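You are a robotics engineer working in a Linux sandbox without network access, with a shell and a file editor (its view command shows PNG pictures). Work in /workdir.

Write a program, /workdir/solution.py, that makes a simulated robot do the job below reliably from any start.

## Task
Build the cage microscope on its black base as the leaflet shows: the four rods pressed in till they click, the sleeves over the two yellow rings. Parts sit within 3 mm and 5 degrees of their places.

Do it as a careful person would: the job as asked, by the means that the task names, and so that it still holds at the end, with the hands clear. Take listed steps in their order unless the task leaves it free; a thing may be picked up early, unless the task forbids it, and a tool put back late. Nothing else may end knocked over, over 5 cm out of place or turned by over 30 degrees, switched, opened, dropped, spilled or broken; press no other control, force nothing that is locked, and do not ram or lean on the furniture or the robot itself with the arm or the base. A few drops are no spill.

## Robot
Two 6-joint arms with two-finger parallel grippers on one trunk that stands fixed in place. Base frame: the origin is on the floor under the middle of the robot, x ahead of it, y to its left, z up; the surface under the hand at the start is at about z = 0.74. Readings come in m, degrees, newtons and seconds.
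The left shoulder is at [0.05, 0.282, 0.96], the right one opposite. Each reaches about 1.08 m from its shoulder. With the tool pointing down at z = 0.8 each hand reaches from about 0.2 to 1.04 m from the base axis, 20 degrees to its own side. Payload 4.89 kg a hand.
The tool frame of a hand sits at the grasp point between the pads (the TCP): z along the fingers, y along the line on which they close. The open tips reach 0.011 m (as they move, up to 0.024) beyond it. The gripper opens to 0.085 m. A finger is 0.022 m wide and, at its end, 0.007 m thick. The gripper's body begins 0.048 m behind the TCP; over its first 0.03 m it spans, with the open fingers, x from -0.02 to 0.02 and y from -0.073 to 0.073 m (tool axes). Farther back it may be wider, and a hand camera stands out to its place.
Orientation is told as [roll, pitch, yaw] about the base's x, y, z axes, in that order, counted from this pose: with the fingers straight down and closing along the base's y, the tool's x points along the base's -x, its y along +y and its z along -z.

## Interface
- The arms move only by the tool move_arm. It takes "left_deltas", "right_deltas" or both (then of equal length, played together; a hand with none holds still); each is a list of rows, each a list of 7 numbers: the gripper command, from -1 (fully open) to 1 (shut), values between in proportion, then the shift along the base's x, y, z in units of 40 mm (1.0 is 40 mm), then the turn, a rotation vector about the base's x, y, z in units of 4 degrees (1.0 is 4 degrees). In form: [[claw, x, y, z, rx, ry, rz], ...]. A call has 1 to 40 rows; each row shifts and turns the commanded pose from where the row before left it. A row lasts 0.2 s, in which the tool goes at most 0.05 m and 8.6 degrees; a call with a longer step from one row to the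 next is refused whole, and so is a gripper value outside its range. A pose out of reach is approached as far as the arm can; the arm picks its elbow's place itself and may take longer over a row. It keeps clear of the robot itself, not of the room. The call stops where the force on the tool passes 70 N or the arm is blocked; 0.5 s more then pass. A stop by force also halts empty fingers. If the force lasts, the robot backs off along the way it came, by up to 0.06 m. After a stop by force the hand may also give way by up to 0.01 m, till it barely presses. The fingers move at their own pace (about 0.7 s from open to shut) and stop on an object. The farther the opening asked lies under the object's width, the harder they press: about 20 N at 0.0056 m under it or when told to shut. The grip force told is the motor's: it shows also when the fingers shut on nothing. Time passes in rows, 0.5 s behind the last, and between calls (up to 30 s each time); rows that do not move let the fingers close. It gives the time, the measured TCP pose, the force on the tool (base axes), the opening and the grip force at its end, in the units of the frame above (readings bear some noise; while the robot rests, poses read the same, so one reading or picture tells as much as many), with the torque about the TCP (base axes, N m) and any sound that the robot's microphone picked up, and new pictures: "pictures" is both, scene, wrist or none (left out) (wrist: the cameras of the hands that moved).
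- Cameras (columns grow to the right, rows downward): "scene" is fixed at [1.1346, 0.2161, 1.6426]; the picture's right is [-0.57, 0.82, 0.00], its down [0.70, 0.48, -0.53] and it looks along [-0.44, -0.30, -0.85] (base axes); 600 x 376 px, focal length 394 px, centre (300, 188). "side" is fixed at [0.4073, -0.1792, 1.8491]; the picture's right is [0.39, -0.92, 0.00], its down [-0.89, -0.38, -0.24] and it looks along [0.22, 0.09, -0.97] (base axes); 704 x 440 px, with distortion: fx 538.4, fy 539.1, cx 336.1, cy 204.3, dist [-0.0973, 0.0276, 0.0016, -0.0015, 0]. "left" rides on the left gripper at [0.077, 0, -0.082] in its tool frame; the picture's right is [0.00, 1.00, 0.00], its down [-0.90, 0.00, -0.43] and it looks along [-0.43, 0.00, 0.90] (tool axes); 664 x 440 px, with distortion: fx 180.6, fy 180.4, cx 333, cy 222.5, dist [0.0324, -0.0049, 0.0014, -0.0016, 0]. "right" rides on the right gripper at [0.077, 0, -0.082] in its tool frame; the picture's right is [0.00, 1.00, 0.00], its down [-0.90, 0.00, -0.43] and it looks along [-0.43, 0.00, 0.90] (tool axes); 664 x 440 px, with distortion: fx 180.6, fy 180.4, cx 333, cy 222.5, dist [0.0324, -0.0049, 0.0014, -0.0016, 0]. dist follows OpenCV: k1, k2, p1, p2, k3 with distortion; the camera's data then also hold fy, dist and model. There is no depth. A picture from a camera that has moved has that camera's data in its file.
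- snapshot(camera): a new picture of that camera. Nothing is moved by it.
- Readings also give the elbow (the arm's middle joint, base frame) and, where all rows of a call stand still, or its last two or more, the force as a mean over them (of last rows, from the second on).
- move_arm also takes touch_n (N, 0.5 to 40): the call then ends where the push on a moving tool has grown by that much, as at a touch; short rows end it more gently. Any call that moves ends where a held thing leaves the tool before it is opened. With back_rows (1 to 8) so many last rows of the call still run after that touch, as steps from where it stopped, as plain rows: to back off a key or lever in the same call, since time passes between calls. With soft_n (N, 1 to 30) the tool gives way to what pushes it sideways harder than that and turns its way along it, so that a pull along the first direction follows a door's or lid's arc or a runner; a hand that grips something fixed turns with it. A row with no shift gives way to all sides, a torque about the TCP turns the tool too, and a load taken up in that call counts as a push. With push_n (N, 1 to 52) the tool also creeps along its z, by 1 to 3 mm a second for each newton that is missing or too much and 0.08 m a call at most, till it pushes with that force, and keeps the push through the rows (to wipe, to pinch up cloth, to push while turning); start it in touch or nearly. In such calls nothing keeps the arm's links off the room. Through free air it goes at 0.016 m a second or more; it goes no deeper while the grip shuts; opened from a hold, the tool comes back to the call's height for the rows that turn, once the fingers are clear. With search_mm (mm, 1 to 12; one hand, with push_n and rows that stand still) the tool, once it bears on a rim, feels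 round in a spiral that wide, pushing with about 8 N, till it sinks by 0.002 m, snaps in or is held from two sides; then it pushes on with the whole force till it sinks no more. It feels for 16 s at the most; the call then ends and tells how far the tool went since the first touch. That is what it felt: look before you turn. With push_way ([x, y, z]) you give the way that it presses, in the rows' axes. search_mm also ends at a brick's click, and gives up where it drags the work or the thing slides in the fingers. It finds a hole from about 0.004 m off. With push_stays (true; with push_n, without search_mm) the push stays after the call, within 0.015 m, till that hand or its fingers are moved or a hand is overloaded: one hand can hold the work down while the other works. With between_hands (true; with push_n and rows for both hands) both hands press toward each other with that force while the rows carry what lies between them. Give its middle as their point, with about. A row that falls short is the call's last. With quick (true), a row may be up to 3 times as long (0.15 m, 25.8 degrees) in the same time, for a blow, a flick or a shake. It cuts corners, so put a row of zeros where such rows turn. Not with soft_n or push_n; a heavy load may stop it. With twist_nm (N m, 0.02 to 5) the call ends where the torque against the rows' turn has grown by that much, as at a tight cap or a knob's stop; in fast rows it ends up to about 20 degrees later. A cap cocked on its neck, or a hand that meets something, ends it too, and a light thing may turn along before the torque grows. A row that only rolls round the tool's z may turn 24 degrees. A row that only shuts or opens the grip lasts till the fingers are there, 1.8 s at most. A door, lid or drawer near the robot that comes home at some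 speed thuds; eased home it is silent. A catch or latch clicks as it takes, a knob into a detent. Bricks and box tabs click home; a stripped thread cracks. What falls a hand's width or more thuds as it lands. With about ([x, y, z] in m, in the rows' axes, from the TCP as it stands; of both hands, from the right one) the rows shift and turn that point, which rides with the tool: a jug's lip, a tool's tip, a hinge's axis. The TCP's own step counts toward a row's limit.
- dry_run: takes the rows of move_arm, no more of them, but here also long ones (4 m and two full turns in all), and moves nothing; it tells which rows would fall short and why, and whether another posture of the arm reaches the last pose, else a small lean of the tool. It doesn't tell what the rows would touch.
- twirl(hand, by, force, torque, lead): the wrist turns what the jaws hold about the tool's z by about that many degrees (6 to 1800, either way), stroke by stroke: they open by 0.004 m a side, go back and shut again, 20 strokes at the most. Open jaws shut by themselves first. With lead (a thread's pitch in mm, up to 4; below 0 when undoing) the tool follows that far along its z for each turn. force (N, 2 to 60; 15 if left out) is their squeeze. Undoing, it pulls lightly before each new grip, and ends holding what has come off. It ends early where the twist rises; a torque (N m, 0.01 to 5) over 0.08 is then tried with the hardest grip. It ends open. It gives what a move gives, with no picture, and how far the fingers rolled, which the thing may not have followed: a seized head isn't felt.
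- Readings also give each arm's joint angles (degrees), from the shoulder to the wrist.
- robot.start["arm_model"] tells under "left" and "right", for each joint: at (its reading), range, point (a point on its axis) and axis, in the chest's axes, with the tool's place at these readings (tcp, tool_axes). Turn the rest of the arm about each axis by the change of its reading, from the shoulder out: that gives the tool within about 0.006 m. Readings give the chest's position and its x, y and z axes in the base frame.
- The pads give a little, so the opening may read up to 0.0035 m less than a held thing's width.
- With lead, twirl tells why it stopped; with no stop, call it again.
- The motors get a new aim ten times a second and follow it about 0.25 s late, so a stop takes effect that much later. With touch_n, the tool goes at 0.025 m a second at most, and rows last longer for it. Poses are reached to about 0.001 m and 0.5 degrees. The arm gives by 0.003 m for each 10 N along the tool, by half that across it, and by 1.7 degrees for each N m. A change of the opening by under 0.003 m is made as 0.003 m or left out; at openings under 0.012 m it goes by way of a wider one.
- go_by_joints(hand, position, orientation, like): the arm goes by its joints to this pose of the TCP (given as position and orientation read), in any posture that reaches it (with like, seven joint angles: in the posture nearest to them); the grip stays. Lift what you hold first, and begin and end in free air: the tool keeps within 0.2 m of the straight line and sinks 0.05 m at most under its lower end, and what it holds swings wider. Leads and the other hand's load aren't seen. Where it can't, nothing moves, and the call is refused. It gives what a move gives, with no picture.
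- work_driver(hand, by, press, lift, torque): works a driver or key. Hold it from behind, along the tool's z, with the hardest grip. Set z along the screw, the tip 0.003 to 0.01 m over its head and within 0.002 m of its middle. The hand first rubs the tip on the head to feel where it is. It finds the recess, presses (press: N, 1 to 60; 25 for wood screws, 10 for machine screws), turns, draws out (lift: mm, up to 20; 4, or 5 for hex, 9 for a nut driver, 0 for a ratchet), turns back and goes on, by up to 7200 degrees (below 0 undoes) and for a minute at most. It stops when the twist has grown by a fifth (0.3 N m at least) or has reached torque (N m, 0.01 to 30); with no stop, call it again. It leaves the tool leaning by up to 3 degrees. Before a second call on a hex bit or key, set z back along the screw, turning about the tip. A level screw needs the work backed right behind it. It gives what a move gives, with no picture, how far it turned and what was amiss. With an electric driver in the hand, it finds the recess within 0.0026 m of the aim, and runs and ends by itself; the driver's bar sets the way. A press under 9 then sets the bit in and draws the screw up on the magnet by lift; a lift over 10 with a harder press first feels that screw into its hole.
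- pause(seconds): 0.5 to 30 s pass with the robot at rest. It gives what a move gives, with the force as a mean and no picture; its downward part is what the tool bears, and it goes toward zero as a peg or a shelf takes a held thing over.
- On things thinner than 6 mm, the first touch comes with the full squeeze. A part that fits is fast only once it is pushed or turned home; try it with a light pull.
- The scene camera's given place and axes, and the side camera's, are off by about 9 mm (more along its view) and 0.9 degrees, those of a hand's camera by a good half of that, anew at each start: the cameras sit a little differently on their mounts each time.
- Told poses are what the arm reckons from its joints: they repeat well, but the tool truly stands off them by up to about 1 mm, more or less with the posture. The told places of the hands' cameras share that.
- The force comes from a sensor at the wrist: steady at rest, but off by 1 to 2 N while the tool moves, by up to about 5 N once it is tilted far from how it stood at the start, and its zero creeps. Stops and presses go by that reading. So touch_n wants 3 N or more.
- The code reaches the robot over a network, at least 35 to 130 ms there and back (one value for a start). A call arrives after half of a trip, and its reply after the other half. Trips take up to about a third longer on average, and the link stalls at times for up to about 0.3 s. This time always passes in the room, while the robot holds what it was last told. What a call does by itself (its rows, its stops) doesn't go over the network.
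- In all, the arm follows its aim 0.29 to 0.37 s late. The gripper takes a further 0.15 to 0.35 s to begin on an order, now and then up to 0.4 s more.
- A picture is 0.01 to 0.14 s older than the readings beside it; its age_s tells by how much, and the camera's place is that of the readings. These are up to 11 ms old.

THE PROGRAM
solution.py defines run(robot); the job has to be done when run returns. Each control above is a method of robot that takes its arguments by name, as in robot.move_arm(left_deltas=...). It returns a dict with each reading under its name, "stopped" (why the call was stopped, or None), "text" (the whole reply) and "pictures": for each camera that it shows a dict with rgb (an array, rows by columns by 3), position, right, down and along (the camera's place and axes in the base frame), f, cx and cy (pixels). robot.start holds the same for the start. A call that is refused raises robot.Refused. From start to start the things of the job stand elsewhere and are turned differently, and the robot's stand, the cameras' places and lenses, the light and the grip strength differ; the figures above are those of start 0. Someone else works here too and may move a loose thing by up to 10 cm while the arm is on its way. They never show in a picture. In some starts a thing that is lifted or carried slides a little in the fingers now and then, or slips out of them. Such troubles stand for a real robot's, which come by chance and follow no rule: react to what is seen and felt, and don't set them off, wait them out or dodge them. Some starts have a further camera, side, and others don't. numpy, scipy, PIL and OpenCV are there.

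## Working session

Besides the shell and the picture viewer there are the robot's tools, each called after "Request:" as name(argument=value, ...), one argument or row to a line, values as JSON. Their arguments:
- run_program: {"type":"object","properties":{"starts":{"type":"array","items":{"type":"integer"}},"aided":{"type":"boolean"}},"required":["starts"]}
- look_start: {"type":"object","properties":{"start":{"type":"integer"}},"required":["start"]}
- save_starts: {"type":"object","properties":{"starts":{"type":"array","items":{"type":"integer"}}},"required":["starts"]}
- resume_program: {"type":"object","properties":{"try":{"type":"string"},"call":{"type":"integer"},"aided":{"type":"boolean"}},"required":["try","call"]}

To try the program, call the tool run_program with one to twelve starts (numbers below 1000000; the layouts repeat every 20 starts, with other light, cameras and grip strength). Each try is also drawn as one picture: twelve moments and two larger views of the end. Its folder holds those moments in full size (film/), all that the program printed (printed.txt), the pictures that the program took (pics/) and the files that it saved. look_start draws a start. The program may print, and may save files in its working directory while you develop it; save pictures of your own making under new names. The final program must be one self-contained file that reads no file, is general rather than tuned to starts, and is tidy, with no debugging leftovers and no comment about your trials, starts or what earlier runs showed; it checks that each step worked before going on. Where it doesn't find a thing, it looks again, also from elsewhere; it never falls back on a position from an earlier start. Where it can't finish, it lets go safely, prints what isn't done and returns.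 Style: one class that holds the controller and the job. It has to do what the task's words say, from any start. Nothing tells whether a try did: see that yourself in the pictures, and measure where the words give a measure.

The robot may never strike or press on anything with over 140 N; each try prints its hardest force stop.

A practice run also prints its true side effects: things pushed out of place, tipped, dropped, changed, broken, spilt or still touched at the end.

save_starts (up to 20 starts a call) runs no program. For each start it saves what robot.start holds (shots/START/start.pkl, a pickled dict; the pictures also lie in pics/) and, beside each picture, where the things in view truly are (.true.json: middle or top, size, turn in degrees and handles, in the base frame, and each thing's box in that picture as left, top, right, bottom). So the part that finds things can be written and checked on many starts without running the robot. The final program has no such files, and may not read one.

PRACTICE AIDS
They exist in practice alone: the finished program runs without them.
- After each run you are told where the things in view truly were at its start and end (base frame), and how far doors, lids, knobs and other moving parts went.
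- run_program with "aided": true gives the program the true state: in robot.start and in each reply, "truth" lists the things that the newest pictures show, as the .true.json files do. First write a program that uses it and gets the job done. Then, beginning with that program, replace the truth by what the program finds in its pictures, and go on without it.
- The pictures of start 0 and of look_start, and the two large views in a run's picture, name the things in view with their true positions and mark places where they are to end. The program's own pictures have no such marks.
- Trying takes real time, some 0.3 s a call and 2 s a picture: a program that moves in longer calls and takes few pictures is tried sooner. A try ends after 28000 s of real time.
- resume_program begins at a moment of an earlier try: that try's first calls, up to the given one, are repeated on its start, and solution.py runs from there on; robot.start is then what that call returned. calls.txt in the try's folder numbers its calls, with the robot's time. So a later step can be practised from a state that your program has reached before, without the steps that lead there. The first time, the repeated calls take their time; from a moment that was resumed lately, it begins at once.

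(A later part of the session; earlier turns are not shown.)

View /workdir/v/side0.png

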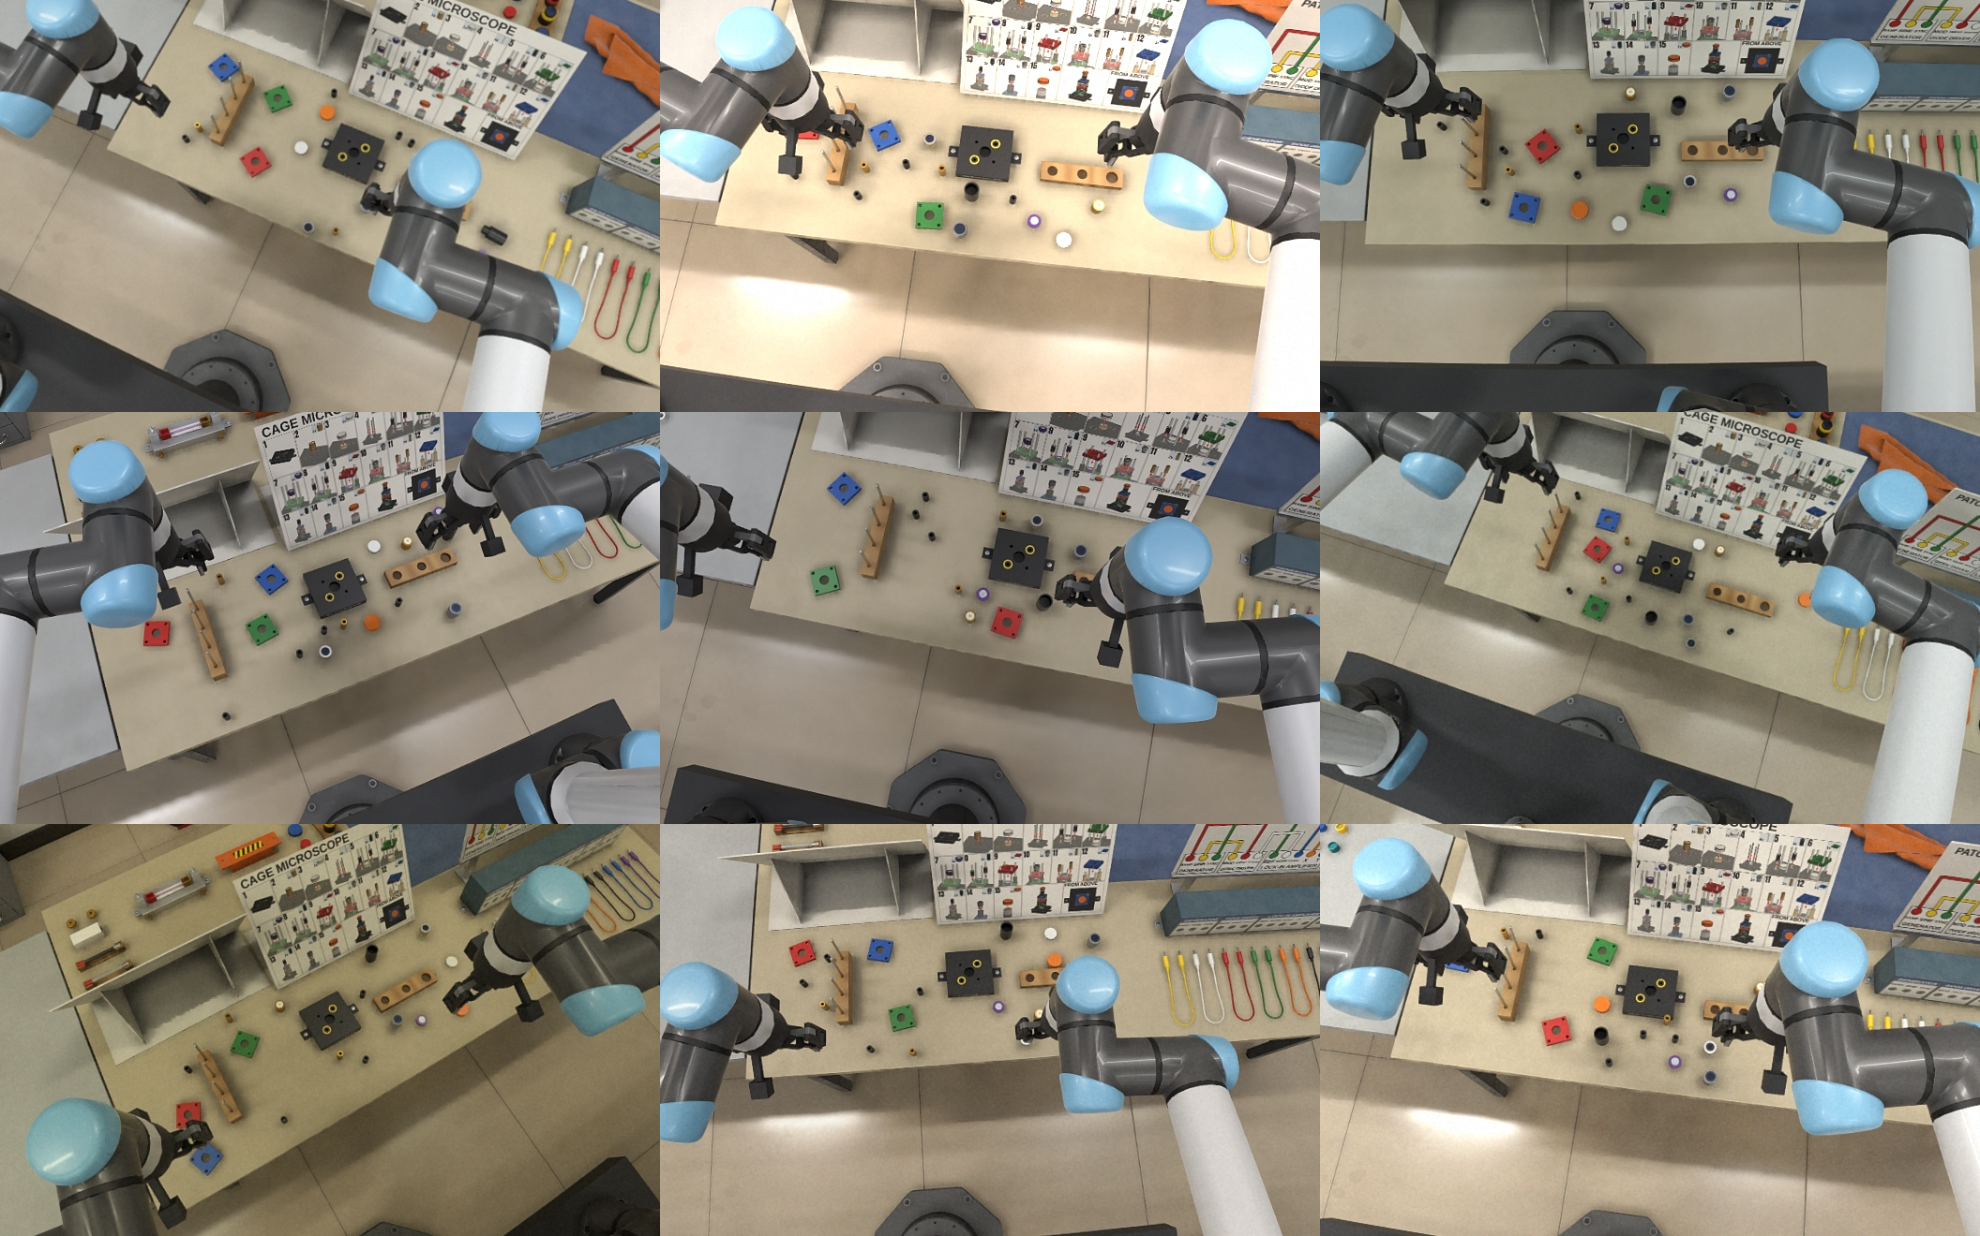

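```bash
cd /workdir; cat > geo.py <<'EOF'
import numpy as np, cv2, json, pickle
from scipy.spatial.transform import Rotation as Rot
def load(path):
    c=json.load(open(path.replace('.png','.json')))
    c={k:(np.array(v) if isinstance(v,list) else v) for k,v in c.items()}
    c['rgb']=cv2.imread(path)[:,:,::-1].copy()
    return c
def K(c): return np.array([[c['f'],0,c['cx']],[0,c.get('fy',c['f']),c['cy']],[0,0,1.]])
def D(c): return np.array(c.get('dist',np.zeros(5)),float)
def Rm(c): return np.array([c['right'],c['down'],c['along']],float)
def ray(c,uv):
    p=cv2.undistortPointsIter(np.array(uv,float).reshape(-1,1,2),K(c),D(c),None,None,(3,50,1e-9)).reshape(-1,2)
    d=np.c_[p,np.ones(len(p))]@Rm(c)
    return d/np.linalg.norm(d,axis=1,keepdims=True)
def onz(c,uv,z):
    d=ray(c,uv); return c['position']+d*((z-c['position'][2])/d[:,2:3])
def proj(c,P):
    q=(np.array(P,float).reshape(-1,3)-c['position'])@Rm(c).T
    return cv2.projectPoints(q,np.zeros(3),np.zeros(3),K(c),D(c))[0].reshape(-1,2)
def tri(obs):
    A=np.zeros((3,3));b=np.zeros(3)
    for c,uv in obs:
        d=ray(c,uv)[0];M=np.eye(3)-np.outer(d,d);A+=M;b+=M@c['position']
    return np.linalg.solve(A,b)
EOF
python3 -c "
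from geo import *
s=load('shots/0/pics/000_side.png');r=load('shots/0/pics/000_right.png');l=load('shots/0/pics/000_left.png');sc=load('shots/0/pics/000_scene.png')
f=lambda x,y:(170+x/3.2,y/3.2)
g=lambda x,y:(190+x/3.5,140+y/3.5)
np.set_printoptions(precision=3,suppress=True)
print('leaflet bottom',onz(s,[f(648,318),f(1215,545)],0.74))
print('from above',tri([(s,f(1160,467)),(r,g(284,578))]))
print('blue12',tri([(s,f(1252,365)),(r,g(230,735))]))
print('green6',tri([(s,f(1325,255)),(r,g(190,925))]))
print('ring',tri([(s,f(703,505)),(r,g(653,401))]),tri([(s,f(625,536)),(r,g(717,352))]))
print('rodtop',tri([(s,f(272,208)),(r,g(1288,585))]),tri([(s,f(240,268)),(r,g(1332,522))]),tri([(s,f(210,328)),(r,g(1382,452))]))
print('rodfoot',tri([(s,f(288,280)),(r,g(1120,456))]),tri([(s,f(199,452)),(r,g(1213,276))]))
"

```

```text
leaflet bottom [[ 0.913 -0.054  0.74 ]
 [ 0.912 -0.474  0.74 ]]
from above [ 0.925 -0.413  0.792]
blue12 [ 0.972 -0.429  0.874]
green6 [ 1.013 -0.429  0.952]
ring [ 0.797 -0.139  0.746] [ 0.755 -0.098  0.747]
rodtop [0.821 0.176 0.883] [0.777 0.176 0.882] [0.732 0.176 0.882]
rodfoot [0.822 0.18  0.778] [0.686 0.181 0.776]
```

```bash
cd /workdir; cat > solution.py <<'EOF'
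import numpy as np, os, sys, time
from scipy.spatial.transform import Rotation as Rot
R0=np.diag([-1.,1,-1])
def RR(o): return Rot.from_euler('xyz',o,degrees=True).as_matrix()@R0
def run(robot):
    print(os.getcwd(), os.listdir('.'), os.path.exists('/workdir/geo.py'), os.cpu_count(), [a for a in dir(robot) if not a.startswith('_')])
    st=[robot.start]
    def go(hand,p,o,g=-1,pics='wrist'):
        s=st[0]
        p0=np.array(s[hand+'_position']);Rc=RR(s[hand+'_orientation'])
        d=np.array(p)-p0; rv=Rot.from_matrix(RR(o)@Rc.T).as_rotvec(degrees=True)
        n=int(max(1,np.ceil(np.linalg.norm(d)/0.035),np.ceil(np.linalg.norm(rv)/7)))
        rows=[[g,*(d/n/0.04),*(rv/n/4)]]*n+[[g,0,0,0,0,0,0]]*2
        r=robot.move_arm(**{hand+'_deltas':[list(map(float,x)) for x in rows]},pictures=pics)
        print(r['text']); st[0]=r
        return r
    # leaflet
    for y in (-0.13,-0.26,-0.39):
        go('right',[0.86,y,0.98],[0,-35,0],1)
        go('right',[0.87,y,0.90],[0,-35,0],1)
    go('right',[0.80,-0.26,0.95],[0,-10,0],1)
    go('right',[0.80,-0.12,0.86],[0,0,0],-1)
    go('right',[0.77,-0.12,0.81],[0,0,0],-1)
    go('right',[0.72,-0.12,0.79],[0,0,0],-1)
    go('right',[0.72,-0.12,0.88],[0,0,0],-1)
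    go('right',[0.70,-0.45,0.88],[0,0,0],-1)
    go('right',[0.68,-0.46,0.80],[0,0,0],-1)
    go('right',[0.75,-0.35,0.80],[0,0,0],-1)
    go('right',[0.62,-0.17,0.82],[0,0,0],-1)
    go('right',[0.56,-0.12,0.81],[0,0,0],-1)
    go('right',[0.6,-0.3,0.95],[0,0,0],-1)
    go('left',[0.66,0.05,0.95],[0,0,0],-1)
    go('left',[0.68,0.05,0.80],[0,0,0],-1)
    go('left',[0.81,0.02,0.80],[0,0,0],-1)
    go('left',[0.75,0.05,0.95],[0,0,0],-1)
    go('left',[0.75,0.18,0.95],[0,0,0],-1)
    go('left',[0.75,0.18,0.95],[0,0,-90],-1)
    go('left',[0.75,0.18,0.91],[0,0,-90],-1)
EOF
```

```text
(no output)
```

Request:
run_program(
  starts=[0],
  aided=true,
)

```text
start 0: the program ran to its end; ended at 51 s after 24 calls; force stops 0; side effects: none; picture: runs/002_start0/film.png
truly, at the start (base frame, m): lamp puck middle [0.804, -0.368, 0.753], turned 24.0 degrees; opal diffuser middle [0.731, -0.004, 0.745], turned 6.0 degrees; short cage sleeve middle [0.841, -0.233, 0.752], turned 119.0 degrees; short cage sleeve middle [0.644, 0.25, 0.752], turned -80.0 degrees; green cage plate middle [0.822, 0.097, 0.745], turned -43.0 degrees; short cage sleeve middle [0.846, -0.2, 0.752], turned 170.0 degrees; short cage sleeve middle [0.884, -0.021, 0.752], turned 52.0 degrees; red cage plate middle [0.659, 0.079, 0.745], turned 147.0 degrees; long cage sleeve middle [0.68, 0.233, 0.757], turned 70.0 degrees; long cage sleeve middle [0.582, -0.152, 0.757], turned 22.0 degrees; blue cage plate middle [0.845, 0.252, 0.745], turned -26.0 degrees; specimen cell middle [0.659, -0.469, 0.747], turned 109.0 degrees; cage objective middle [0.564, -0.095, 0.756], turned -129.0 degrees; draw tube middle [0.715, -0.478, 0.755], turned 174.0 degrees; cage eyepiece middle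 [0.658, -0.194, 0.76], turned 101.0 degrees; eyepiece cover middle [0.835, -0.025, 0.746], turned -154.0 degrees
truly, at the end (base frame, m): lamp puck middle [0.804, -0.368, 0.753], turned 24.0 degrees; opal diffuser middle [0.731, -0.004, 0.745], turned 6.0 degrees; short cage sleeve middle [0.841, -0.233, 0.752], turned 119.0 degrees; short cage sleeve middle [0.644, 0.25, 0.752], turned -80.0 degrees; green cage plate middle [0.822, 0.097, 0.745], turned -43.0 degrees; short cage sleeve middle [0.846, -0.2, 0.752], turned 170.0 degrees; short cage sleeve middle [0.884, -0.021, 0.752], turned 52.0 degrees; red cage plate middle [0.659, 0.079, 0.745], turned 147.0 degrees; long cage sleeve middle [0.68, 0.233, 0.757], turned 70.0 degrees; long cage sleeve middle [0.582, -0.152, 0.757], turned 22.0 degrees; blue cage plate middle [0.845, 0.252, 0.745], turned -26.0 degrees; specimen cell middle [0.659, -0.469, 0.747], turned 109.0 degrees; cage objective middle [0.564, -0.095, 0.756], turned -129.0 degrees; draw tube middle [0.715, -0.478, 0.755], turned 174.0 degrees; cage eyepiece middle [0.658, -0.194, 0.76], turned 101.0 degrees; eyepiece cover middle [0.835, -0.025, 0.746], turned -154.0 degrees
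0.1806, 0.9503]
left_orientation: [-0.1, -0.1, -0.1]
left_ft_force: [-0.4, -0.6, 0.1]
left_mean force: [-0.45, 0.14, 0.05]
left_wrist_torque: [0.1, -0.08, 0.02]
left_finger_gap: 0.0851
left_grip_force: 0.1
left_joint angles: [8.5, 34.9, 0.0, 72.4, 107.4, 89.9, 8.5]
left_elbow: [0.299, 0.377, 1.3089]
right_position: [0.6002, -0.2992, 0.9495]
right_orientation: [-0.1, 0.0, -0.2]
right_ft_force: [-0.9, 0.3, 0.9]
right_mean force: [-0.71, 0.09, 0.98]
right_wrist_torque: [-0.03, -0.14, 0.02]
right_finger_gap: 0.0847
right_grip_force: 0.1
right_joint angles: [-1.4, 12.3, 0.0, 105.6, 117.9, 90.1, -1.2]
right_elbow: [0.151, -0.4152, 1.3748]
left joints allow a turn about the tool's z of: [180.0, -160.0]
chest position: [-0.0, 0.0001, 0.96]
chest axes: [[1.0, 0.0001, 0.0], [-0.0001, 1.0, 0.0], [0.0, 0.0, 1.0]]
time_s: 49.6
left_position: [0.7502, 0.1805, 0.9503]
left_orientation: [0.1, 0.1, -89.7]
left_ft_force: [-0.2, 0.0, -0.5]
left_mean force: [-0.17, 0.12, 0.01]
left_wrist_torque: [0.01, -0.05, 0.01]
left_finger_gap: 0.0851
left_grip_force: 0.0
left_joint angles: [8.6, 35.0, 0.0, 72.3, 107.3, 90.1, -81.1]
left_elbow: [0.3, 0.3769, 1.3082]
right_position: [0.6002, -0.2994, 0.9495]
right_orientation: [-0.1, 0.0, -0.2]
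right_ft_force: [-0.7, 0.4, 1.1]
right_mean force: [-0.77, 0.27, 0.96]
right_wrist_torque: [-0.04, -0.12, 0.02]
right_finger_gap: 0.0847
right_grip_force: 0.0
right_joint angles: [-1.4, 12.3, 0.0, 105.6, 117.9, 90.1, -1.2]
right_elbow: [0.151, -0.4152, 1.3748]
left joints allow a turn about the tool's z of: [90.0, -250.0]
chest position: [-0.0, 0.0001, 0.96]
chest axes: [[1.0, 0.0, 0.0], [0.0, 1.0, 0.0], [0.0, 0.0, 1.0]]
time_s: 51.1
left_position: [0.7499, 0.1799, 0.9098]
left_orientation: [0.1, 0.1, -90.2]
left_ft_force: [-0.3, 0.1, 0.5]
left_mean force: [0.05, -0.17, 0.19]
left_wrist_torque: [0.01, -0.04, 0.03]
left_finger_gap: 0.0851
left_grip_force: 0.1
left_joint angles: [8.6, 36.8, 0.0, 75.4, 112.4, 90.1, -81.5]
left_elbow: [0.311, 0.3748, 1.2999]
right_position: [0.6002, -0.2993, 0.9495]
right_orientation: [-0.1, 0.0, -0.2]
right_ft_force: [-0.8, -0.1, 0.9]
right_mean force: [-0.76, 0.24, 0.85]
right_wrist_torque: [0.02, -0.14, 0.01]
right_finger_gap: 0.0847
right_grip_force: 0.2
right_joint angles: [-1.4, 12.3, 0.0, 105.6, 117.9, 90.1, -1.2]
right_elbow: [0.151, -0.4152, 1.3748]
left joints allow a turn about the tool's z of: [90.0, -250.0]
chest position: [-0.0, 0.0001, 0.96]
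chest axes: [[1.0, 0.0, 0.0], [0.0, 1.0, 0.0], [0.0, 0.0, 1.0]]
```

```bash
cd /workdir; ls runs runs/*; ls runs/002_start0/pics; head -30 runs/002_start0/printed.txt | cut -c1-400; cat runs/002_start0/calls.txt | cut -c1-200
```

```text
runs:
002_start0

runs/002_start0:
calls.txt
film
film.png
pics
printed.txt
solution.py
000_left.json
000_left.png
000_right.json
000_right.png
000_scene.json
000_scene.png
000_side.json
000_side.png
001_right.json
001_right.png
002_right.json
002_right.png
003_right.json
003_right.png
005_right.json
005_right.png
006_right.json
006_right.png
007_right.json
007_right.png
009_right.json
009_right.png
010_right.json
010_right.png
011_right.json
011_right.png
013_right.json
013_right.png
014_right.json
014_right.png
015_right.json
015_right.png
017_right.json
017_right.png
018_right.json
018_right.png
019_right.json
019_right.png
021_right.json
021_right.png
022_right.json
022_right.png
023_left.json
023_left.png
025_left.json
025_left.png
026_left.json
026_left.png
027_left.json
027_left.png
029_left.json
029_left.png
030_left.json
030_left.png
032_left.json
032_left.png
/workdir/runs/002_start0 ['.link', 'solution.py', 'printed.txt', 'pics'] True 2 ['Refused', 'start']
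time_s: 2.9
left_position: [0.6084, 0.2468, 1.0457]
left_orientation: [0.0, 0.0, -0.1]
left_ft_force: [-0.2, -0.1, -0.4]
left_mean force: [-0.22, -0.18, -0.22]
left_wrist_torque: [0.03, 0.01, 0.01]
left_finger_gap: 0.0851
left_grip_force: 0.0
left_joint angles: [4.1, 10.6, 0.0, 92.7, 103.3, 90.0, 4.0]
left_elbow: [0.1369, 0.408, 1.3782]
right_position: [0.8596, -0.1298, 0.9797]
right_orientation: [0.1, -34.9, -0.2]
right_ft_force: [0.2, 0.2, 2.2]
right_mean force: [0.77, 0.26, 2.37]
right_wrist_torque: [0.02, 0.16, 0.01]
right_finger_gap: 0.0
right_grip_force: 11.2
right_joint angles: [13.0, 39.7, 0.0, 75.2, 149.1, 97.5, 10.9]
right_elbow: [0.3232, -0.3519, 1.2869]
right joints allow a turn about the tool's z of: [160.0, -180.0]
chest position: [-0.0, 0.0001, 0.96]
chest axes: [[1.0, 0.0, 0.0], [0.0, 1.0, 0.0], [0.0, 0.0, 1.0]]
time_s: 4.7
left_position: [0.6084, 0.2466, 1.0457]
left_orientation: [0.0, 0.0, -0.1]
left_ft_force: [-0.4, -0.3, -0.3]
left_mean force: [-0.25, -0.19, -0.29]
left_wrist_torque: [0.06, -0.02, 0.0]
left_finger_gap: 0.0851
1 2.9 s move_arm
2 4.7 s move_arm
3 6.8 s move_arm
4 8.5 s move_arm
5 10.7 s move_arm
6 12.4 s move_arm
7 14.5 s move_arm
8 16.6 s move_arm
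9 18.2 s move_arm
10 19.7 s move_arm
11 21.4 s move_arm
12 24.6 s move_arm
13 26.3 s move_arm
14 28.2 s move_arm
15 30.8 s move_arm
16 32.5 s move_arm
17 35.0 s move_arm
18 37.6 s move_arm
19 39.7 s move_arm
20 41.8 s move_arm
21 43.9 s move_arm
22 45.8 s move_arm
23 49.6 s move_arm
24 51.1 s move_arm
```

```bash
cd /workdir; cat > mont.py <<'EOF'
import sys,cv2,numpy as np,glob
def mont(files,out,cols=2,scale=1.5,crop=None,rot=False,label=True):
    ims=[]
    for f in files:
        i=cv2.imread(f) if isinstance(f,str) else f
        if crop: i=i[crop[1]:crop[3],crop[0]:crop[2]]
        if rot: i=i[::-1,::-1]
        i=cv2.resize(i,None,fx=scale,fy=scale,interpolation=cv2.INTER_CUBIC)
        if label and isinstance(f,str): cv2.putText(i,f.split('/')[-1][:-4],(4,16),0,0.55,(0,0,255),2)
        ims.append(i)
    h=max(i.shape[0] for i in ims);w=max(i.shape[1] for i in ims)
    ims=[np.pad(i,((0,h-i.shape[0]),(0,w-i.shape[1]),(0,0))) for i in ims]
    while len(ims)%cols: ims.append(ims[0]*0)
    cv2.imwrite(out,np.vstack([np.hstack(ims[r:r+cols]) for r in range(0,len(ims),cols)]))
EOF
python3 -c "
from mont import *
f=sorted(glob.glob('runs/002_start0/pics/*right.png'))
mont(f[1:7],'v/a.png',2,1.6,(60,0,604,330),rot=True)
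"
```

```text
(no output)
```

View /workdir/v/a.png

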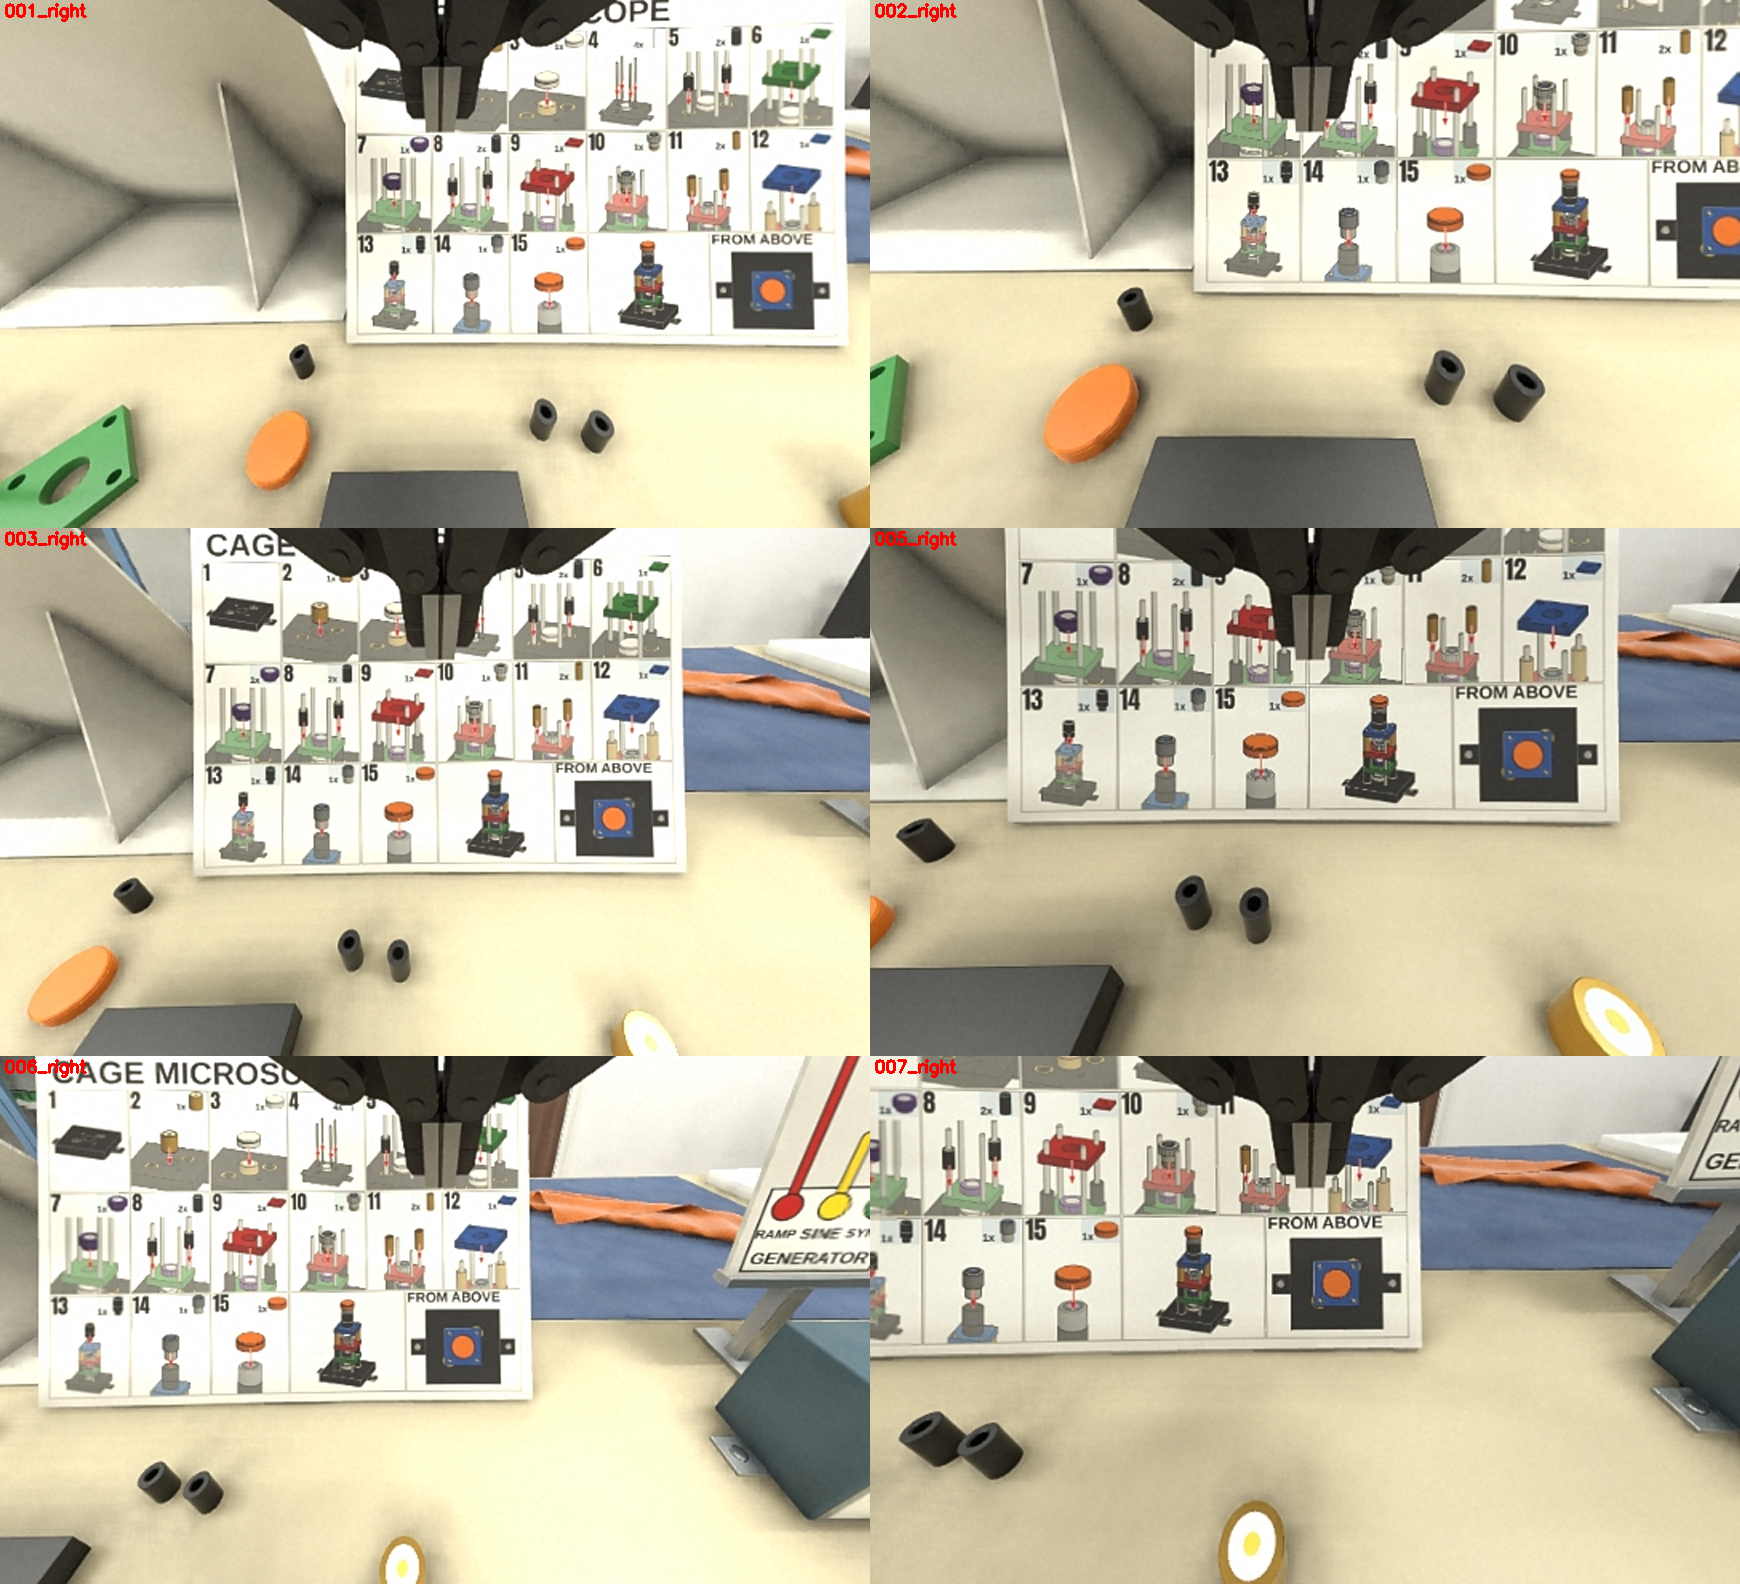

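```bash
cd /workdir; python3 -c "
from mont import *
f=sorted(glob.glob('runs/002_start0/pics/*right.png'))
mont(f[8:17],'v/a.png',3,1.3,(90,0,574,330),rot=True)
f=sorted(glob.glob('runs/002_start0/pics/*left.png'))
mont(f[2:],'v/b.png',3,1.3,(90,0,574,330),rot=True)
"
```

```text
(no output)
```

View /workdir/v/a.png

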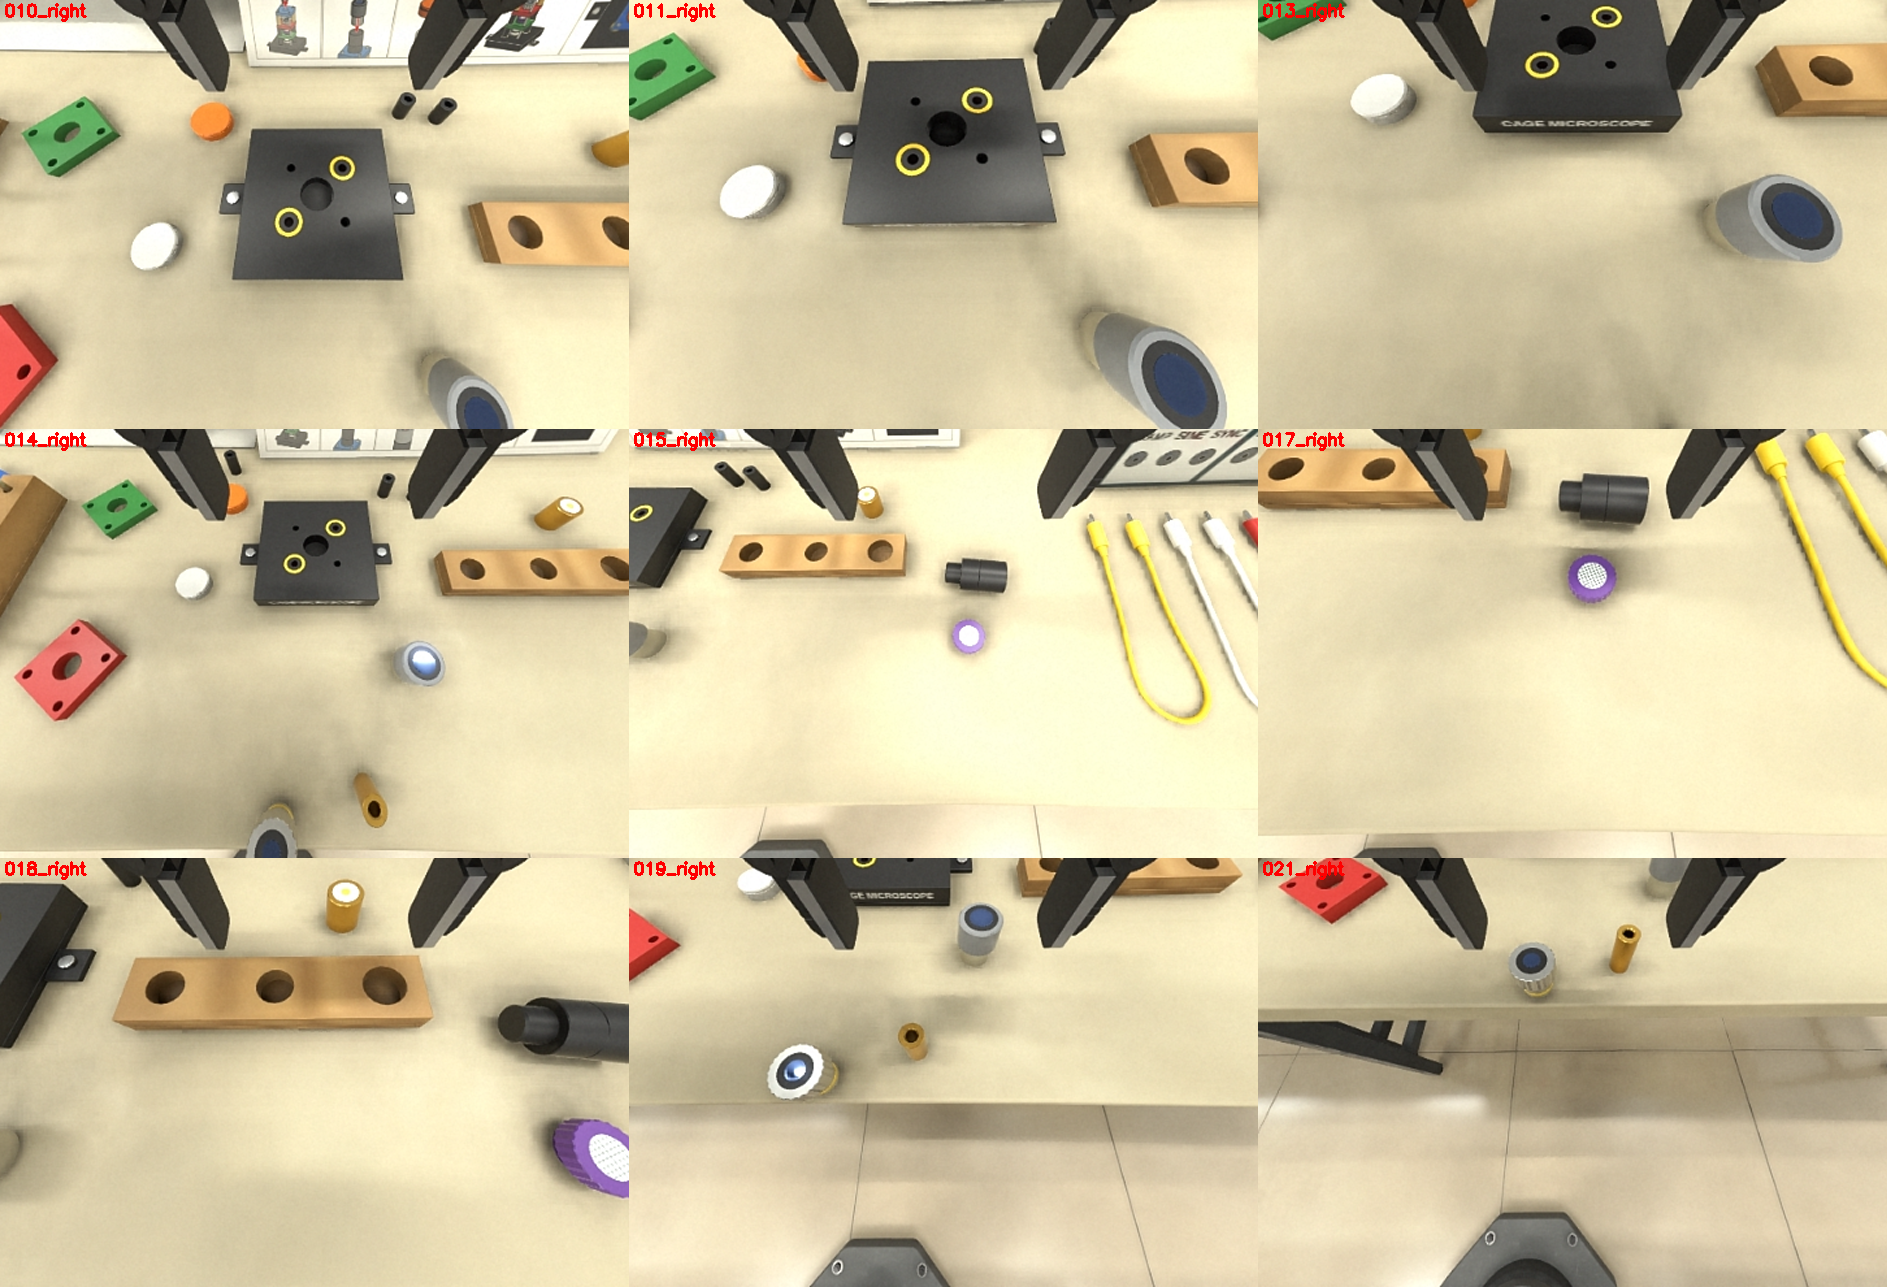

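View /workdir/v/b.png

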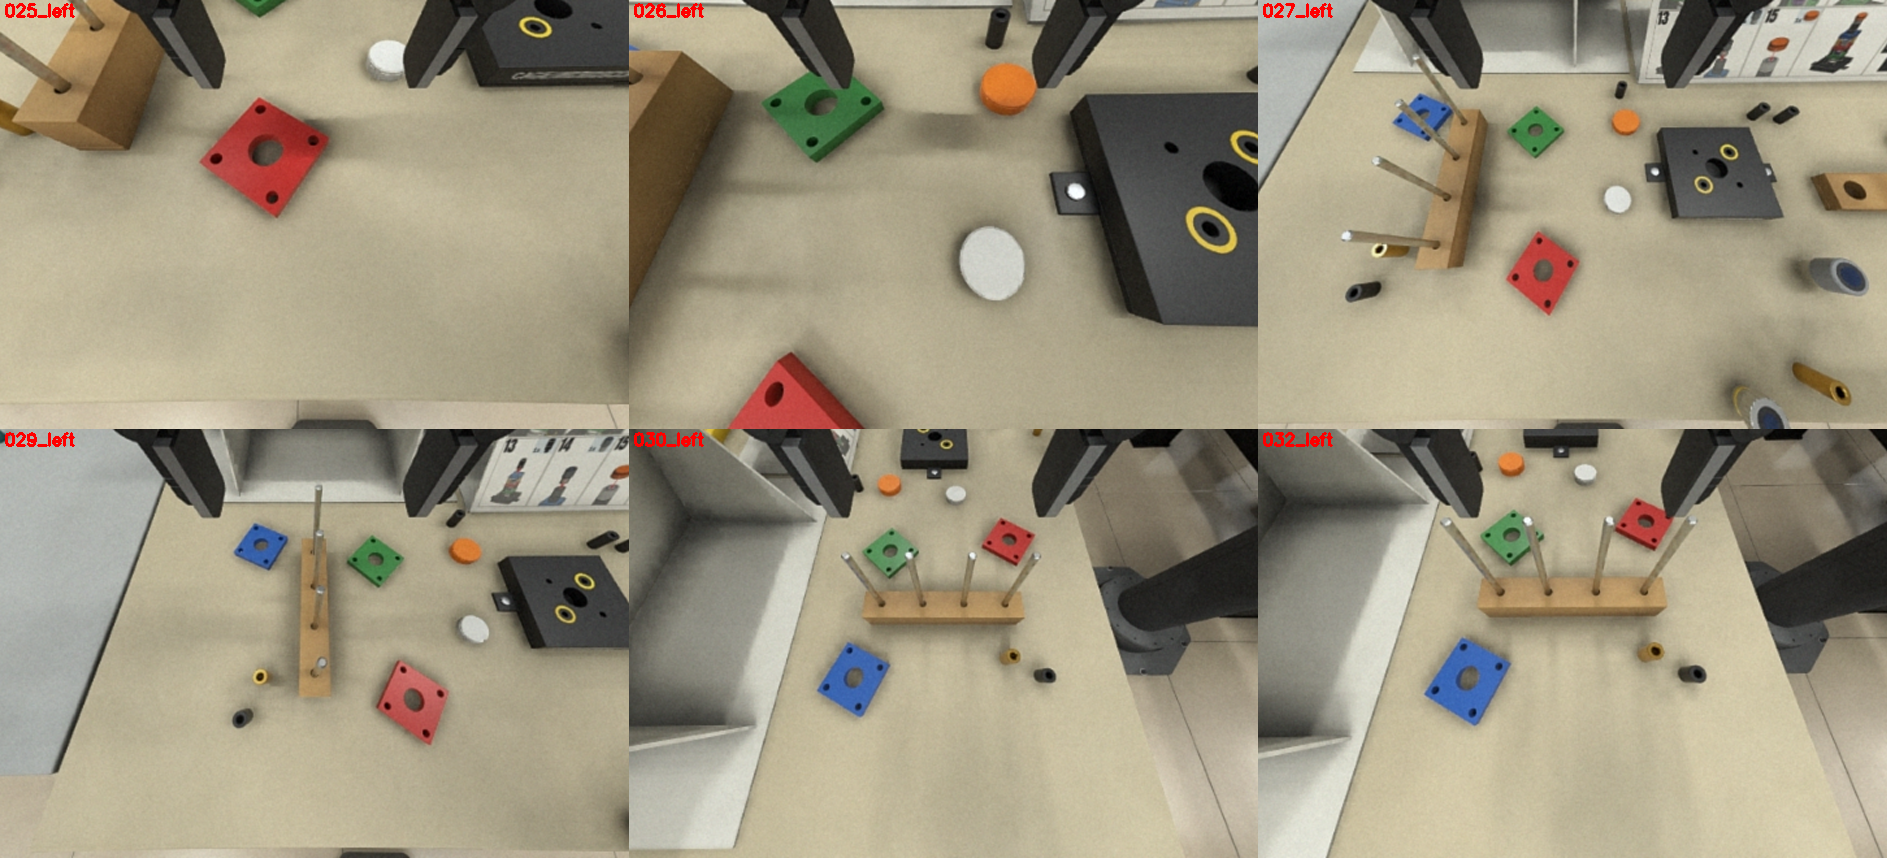

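View /workdir/runs/002_start0/film.png

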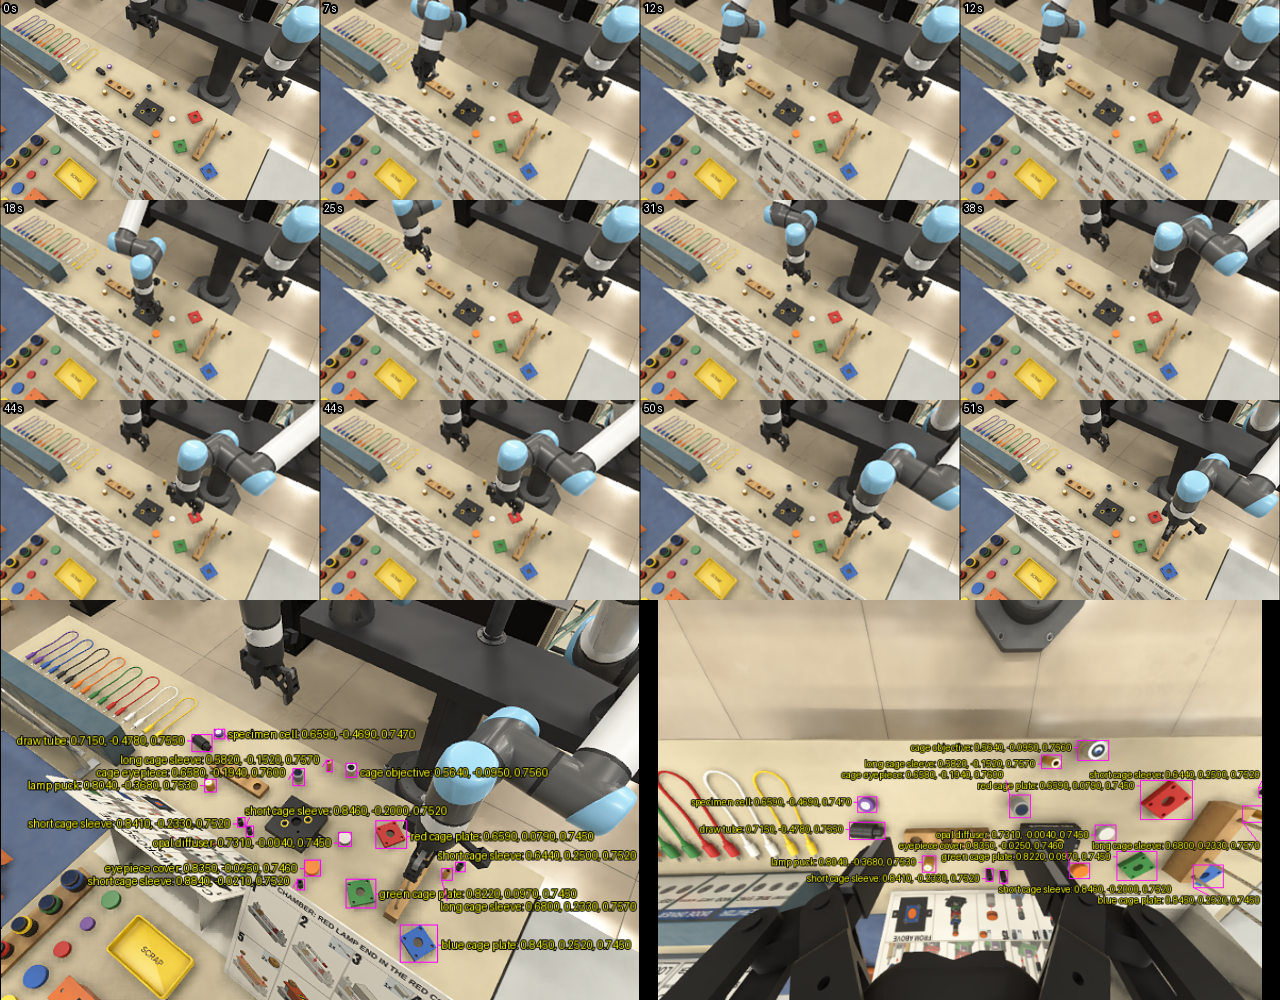

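```bash
cd /workdir; ls -la runs/002_start0/film; python3 -c "
from mont import *
import cv2
a=cv2.imread('runs/002_start0/pics/005_right.png')[::-1,::-1]
b=cv2.imread('runs/002_start0/pics/006_right.png')[::-1,::-1]
c=cv2.imread('runs/002_start0/pics/002_right.png')[::-1,::-1]
mont([a[120:300,150:520],b[120:330,80:450]],'v/a.png',1,4)
"
```

```text
total 3792
drwxr-xr-x 2 agent agent   4096 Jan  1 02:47 .
drwxr-xr-x 4 agent agent   4096 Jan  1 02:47 ..
-rw-r--r-- 1 agent agent 353226 Jan  1  1970 00_0s.png
-rw-r--r-- 1 agent agent 312313 Jan  1  1970 01_7s.png
-rw-r--r-- 1 agent agent 310750 Jan  1  1970 02_12s.png
-rw-r--r-- 1 agent agent 310750 Jan  1  1970 03_12s.png
-rw-r--r-- 1 agent agent 314096 Jan  1  1970 04_18s.png
-rw-r--r-- 1 agent agent 311070 Jan  1  1970 05_25s.png
-rw-r--r-- 1 agent agent 312664 Jan  1  1970 06_31s.png
-rw-r--r-- 1 agent agent 316219 Jan  1  1970 07_38s.png
-rw-r--r-- 1 agent agent 318484 Jan  1  1970 08_44s.png
-rw-r--r-- 1 agent agent 318484 Jan  1  1970 09_44s.png
-rw-r--r-- 1 agent agent 316108 Jan  1  1970 10_50s.png
-rw-r--r-- 1 agent agent 360076 Jan  1  1970 11_51s.png
```

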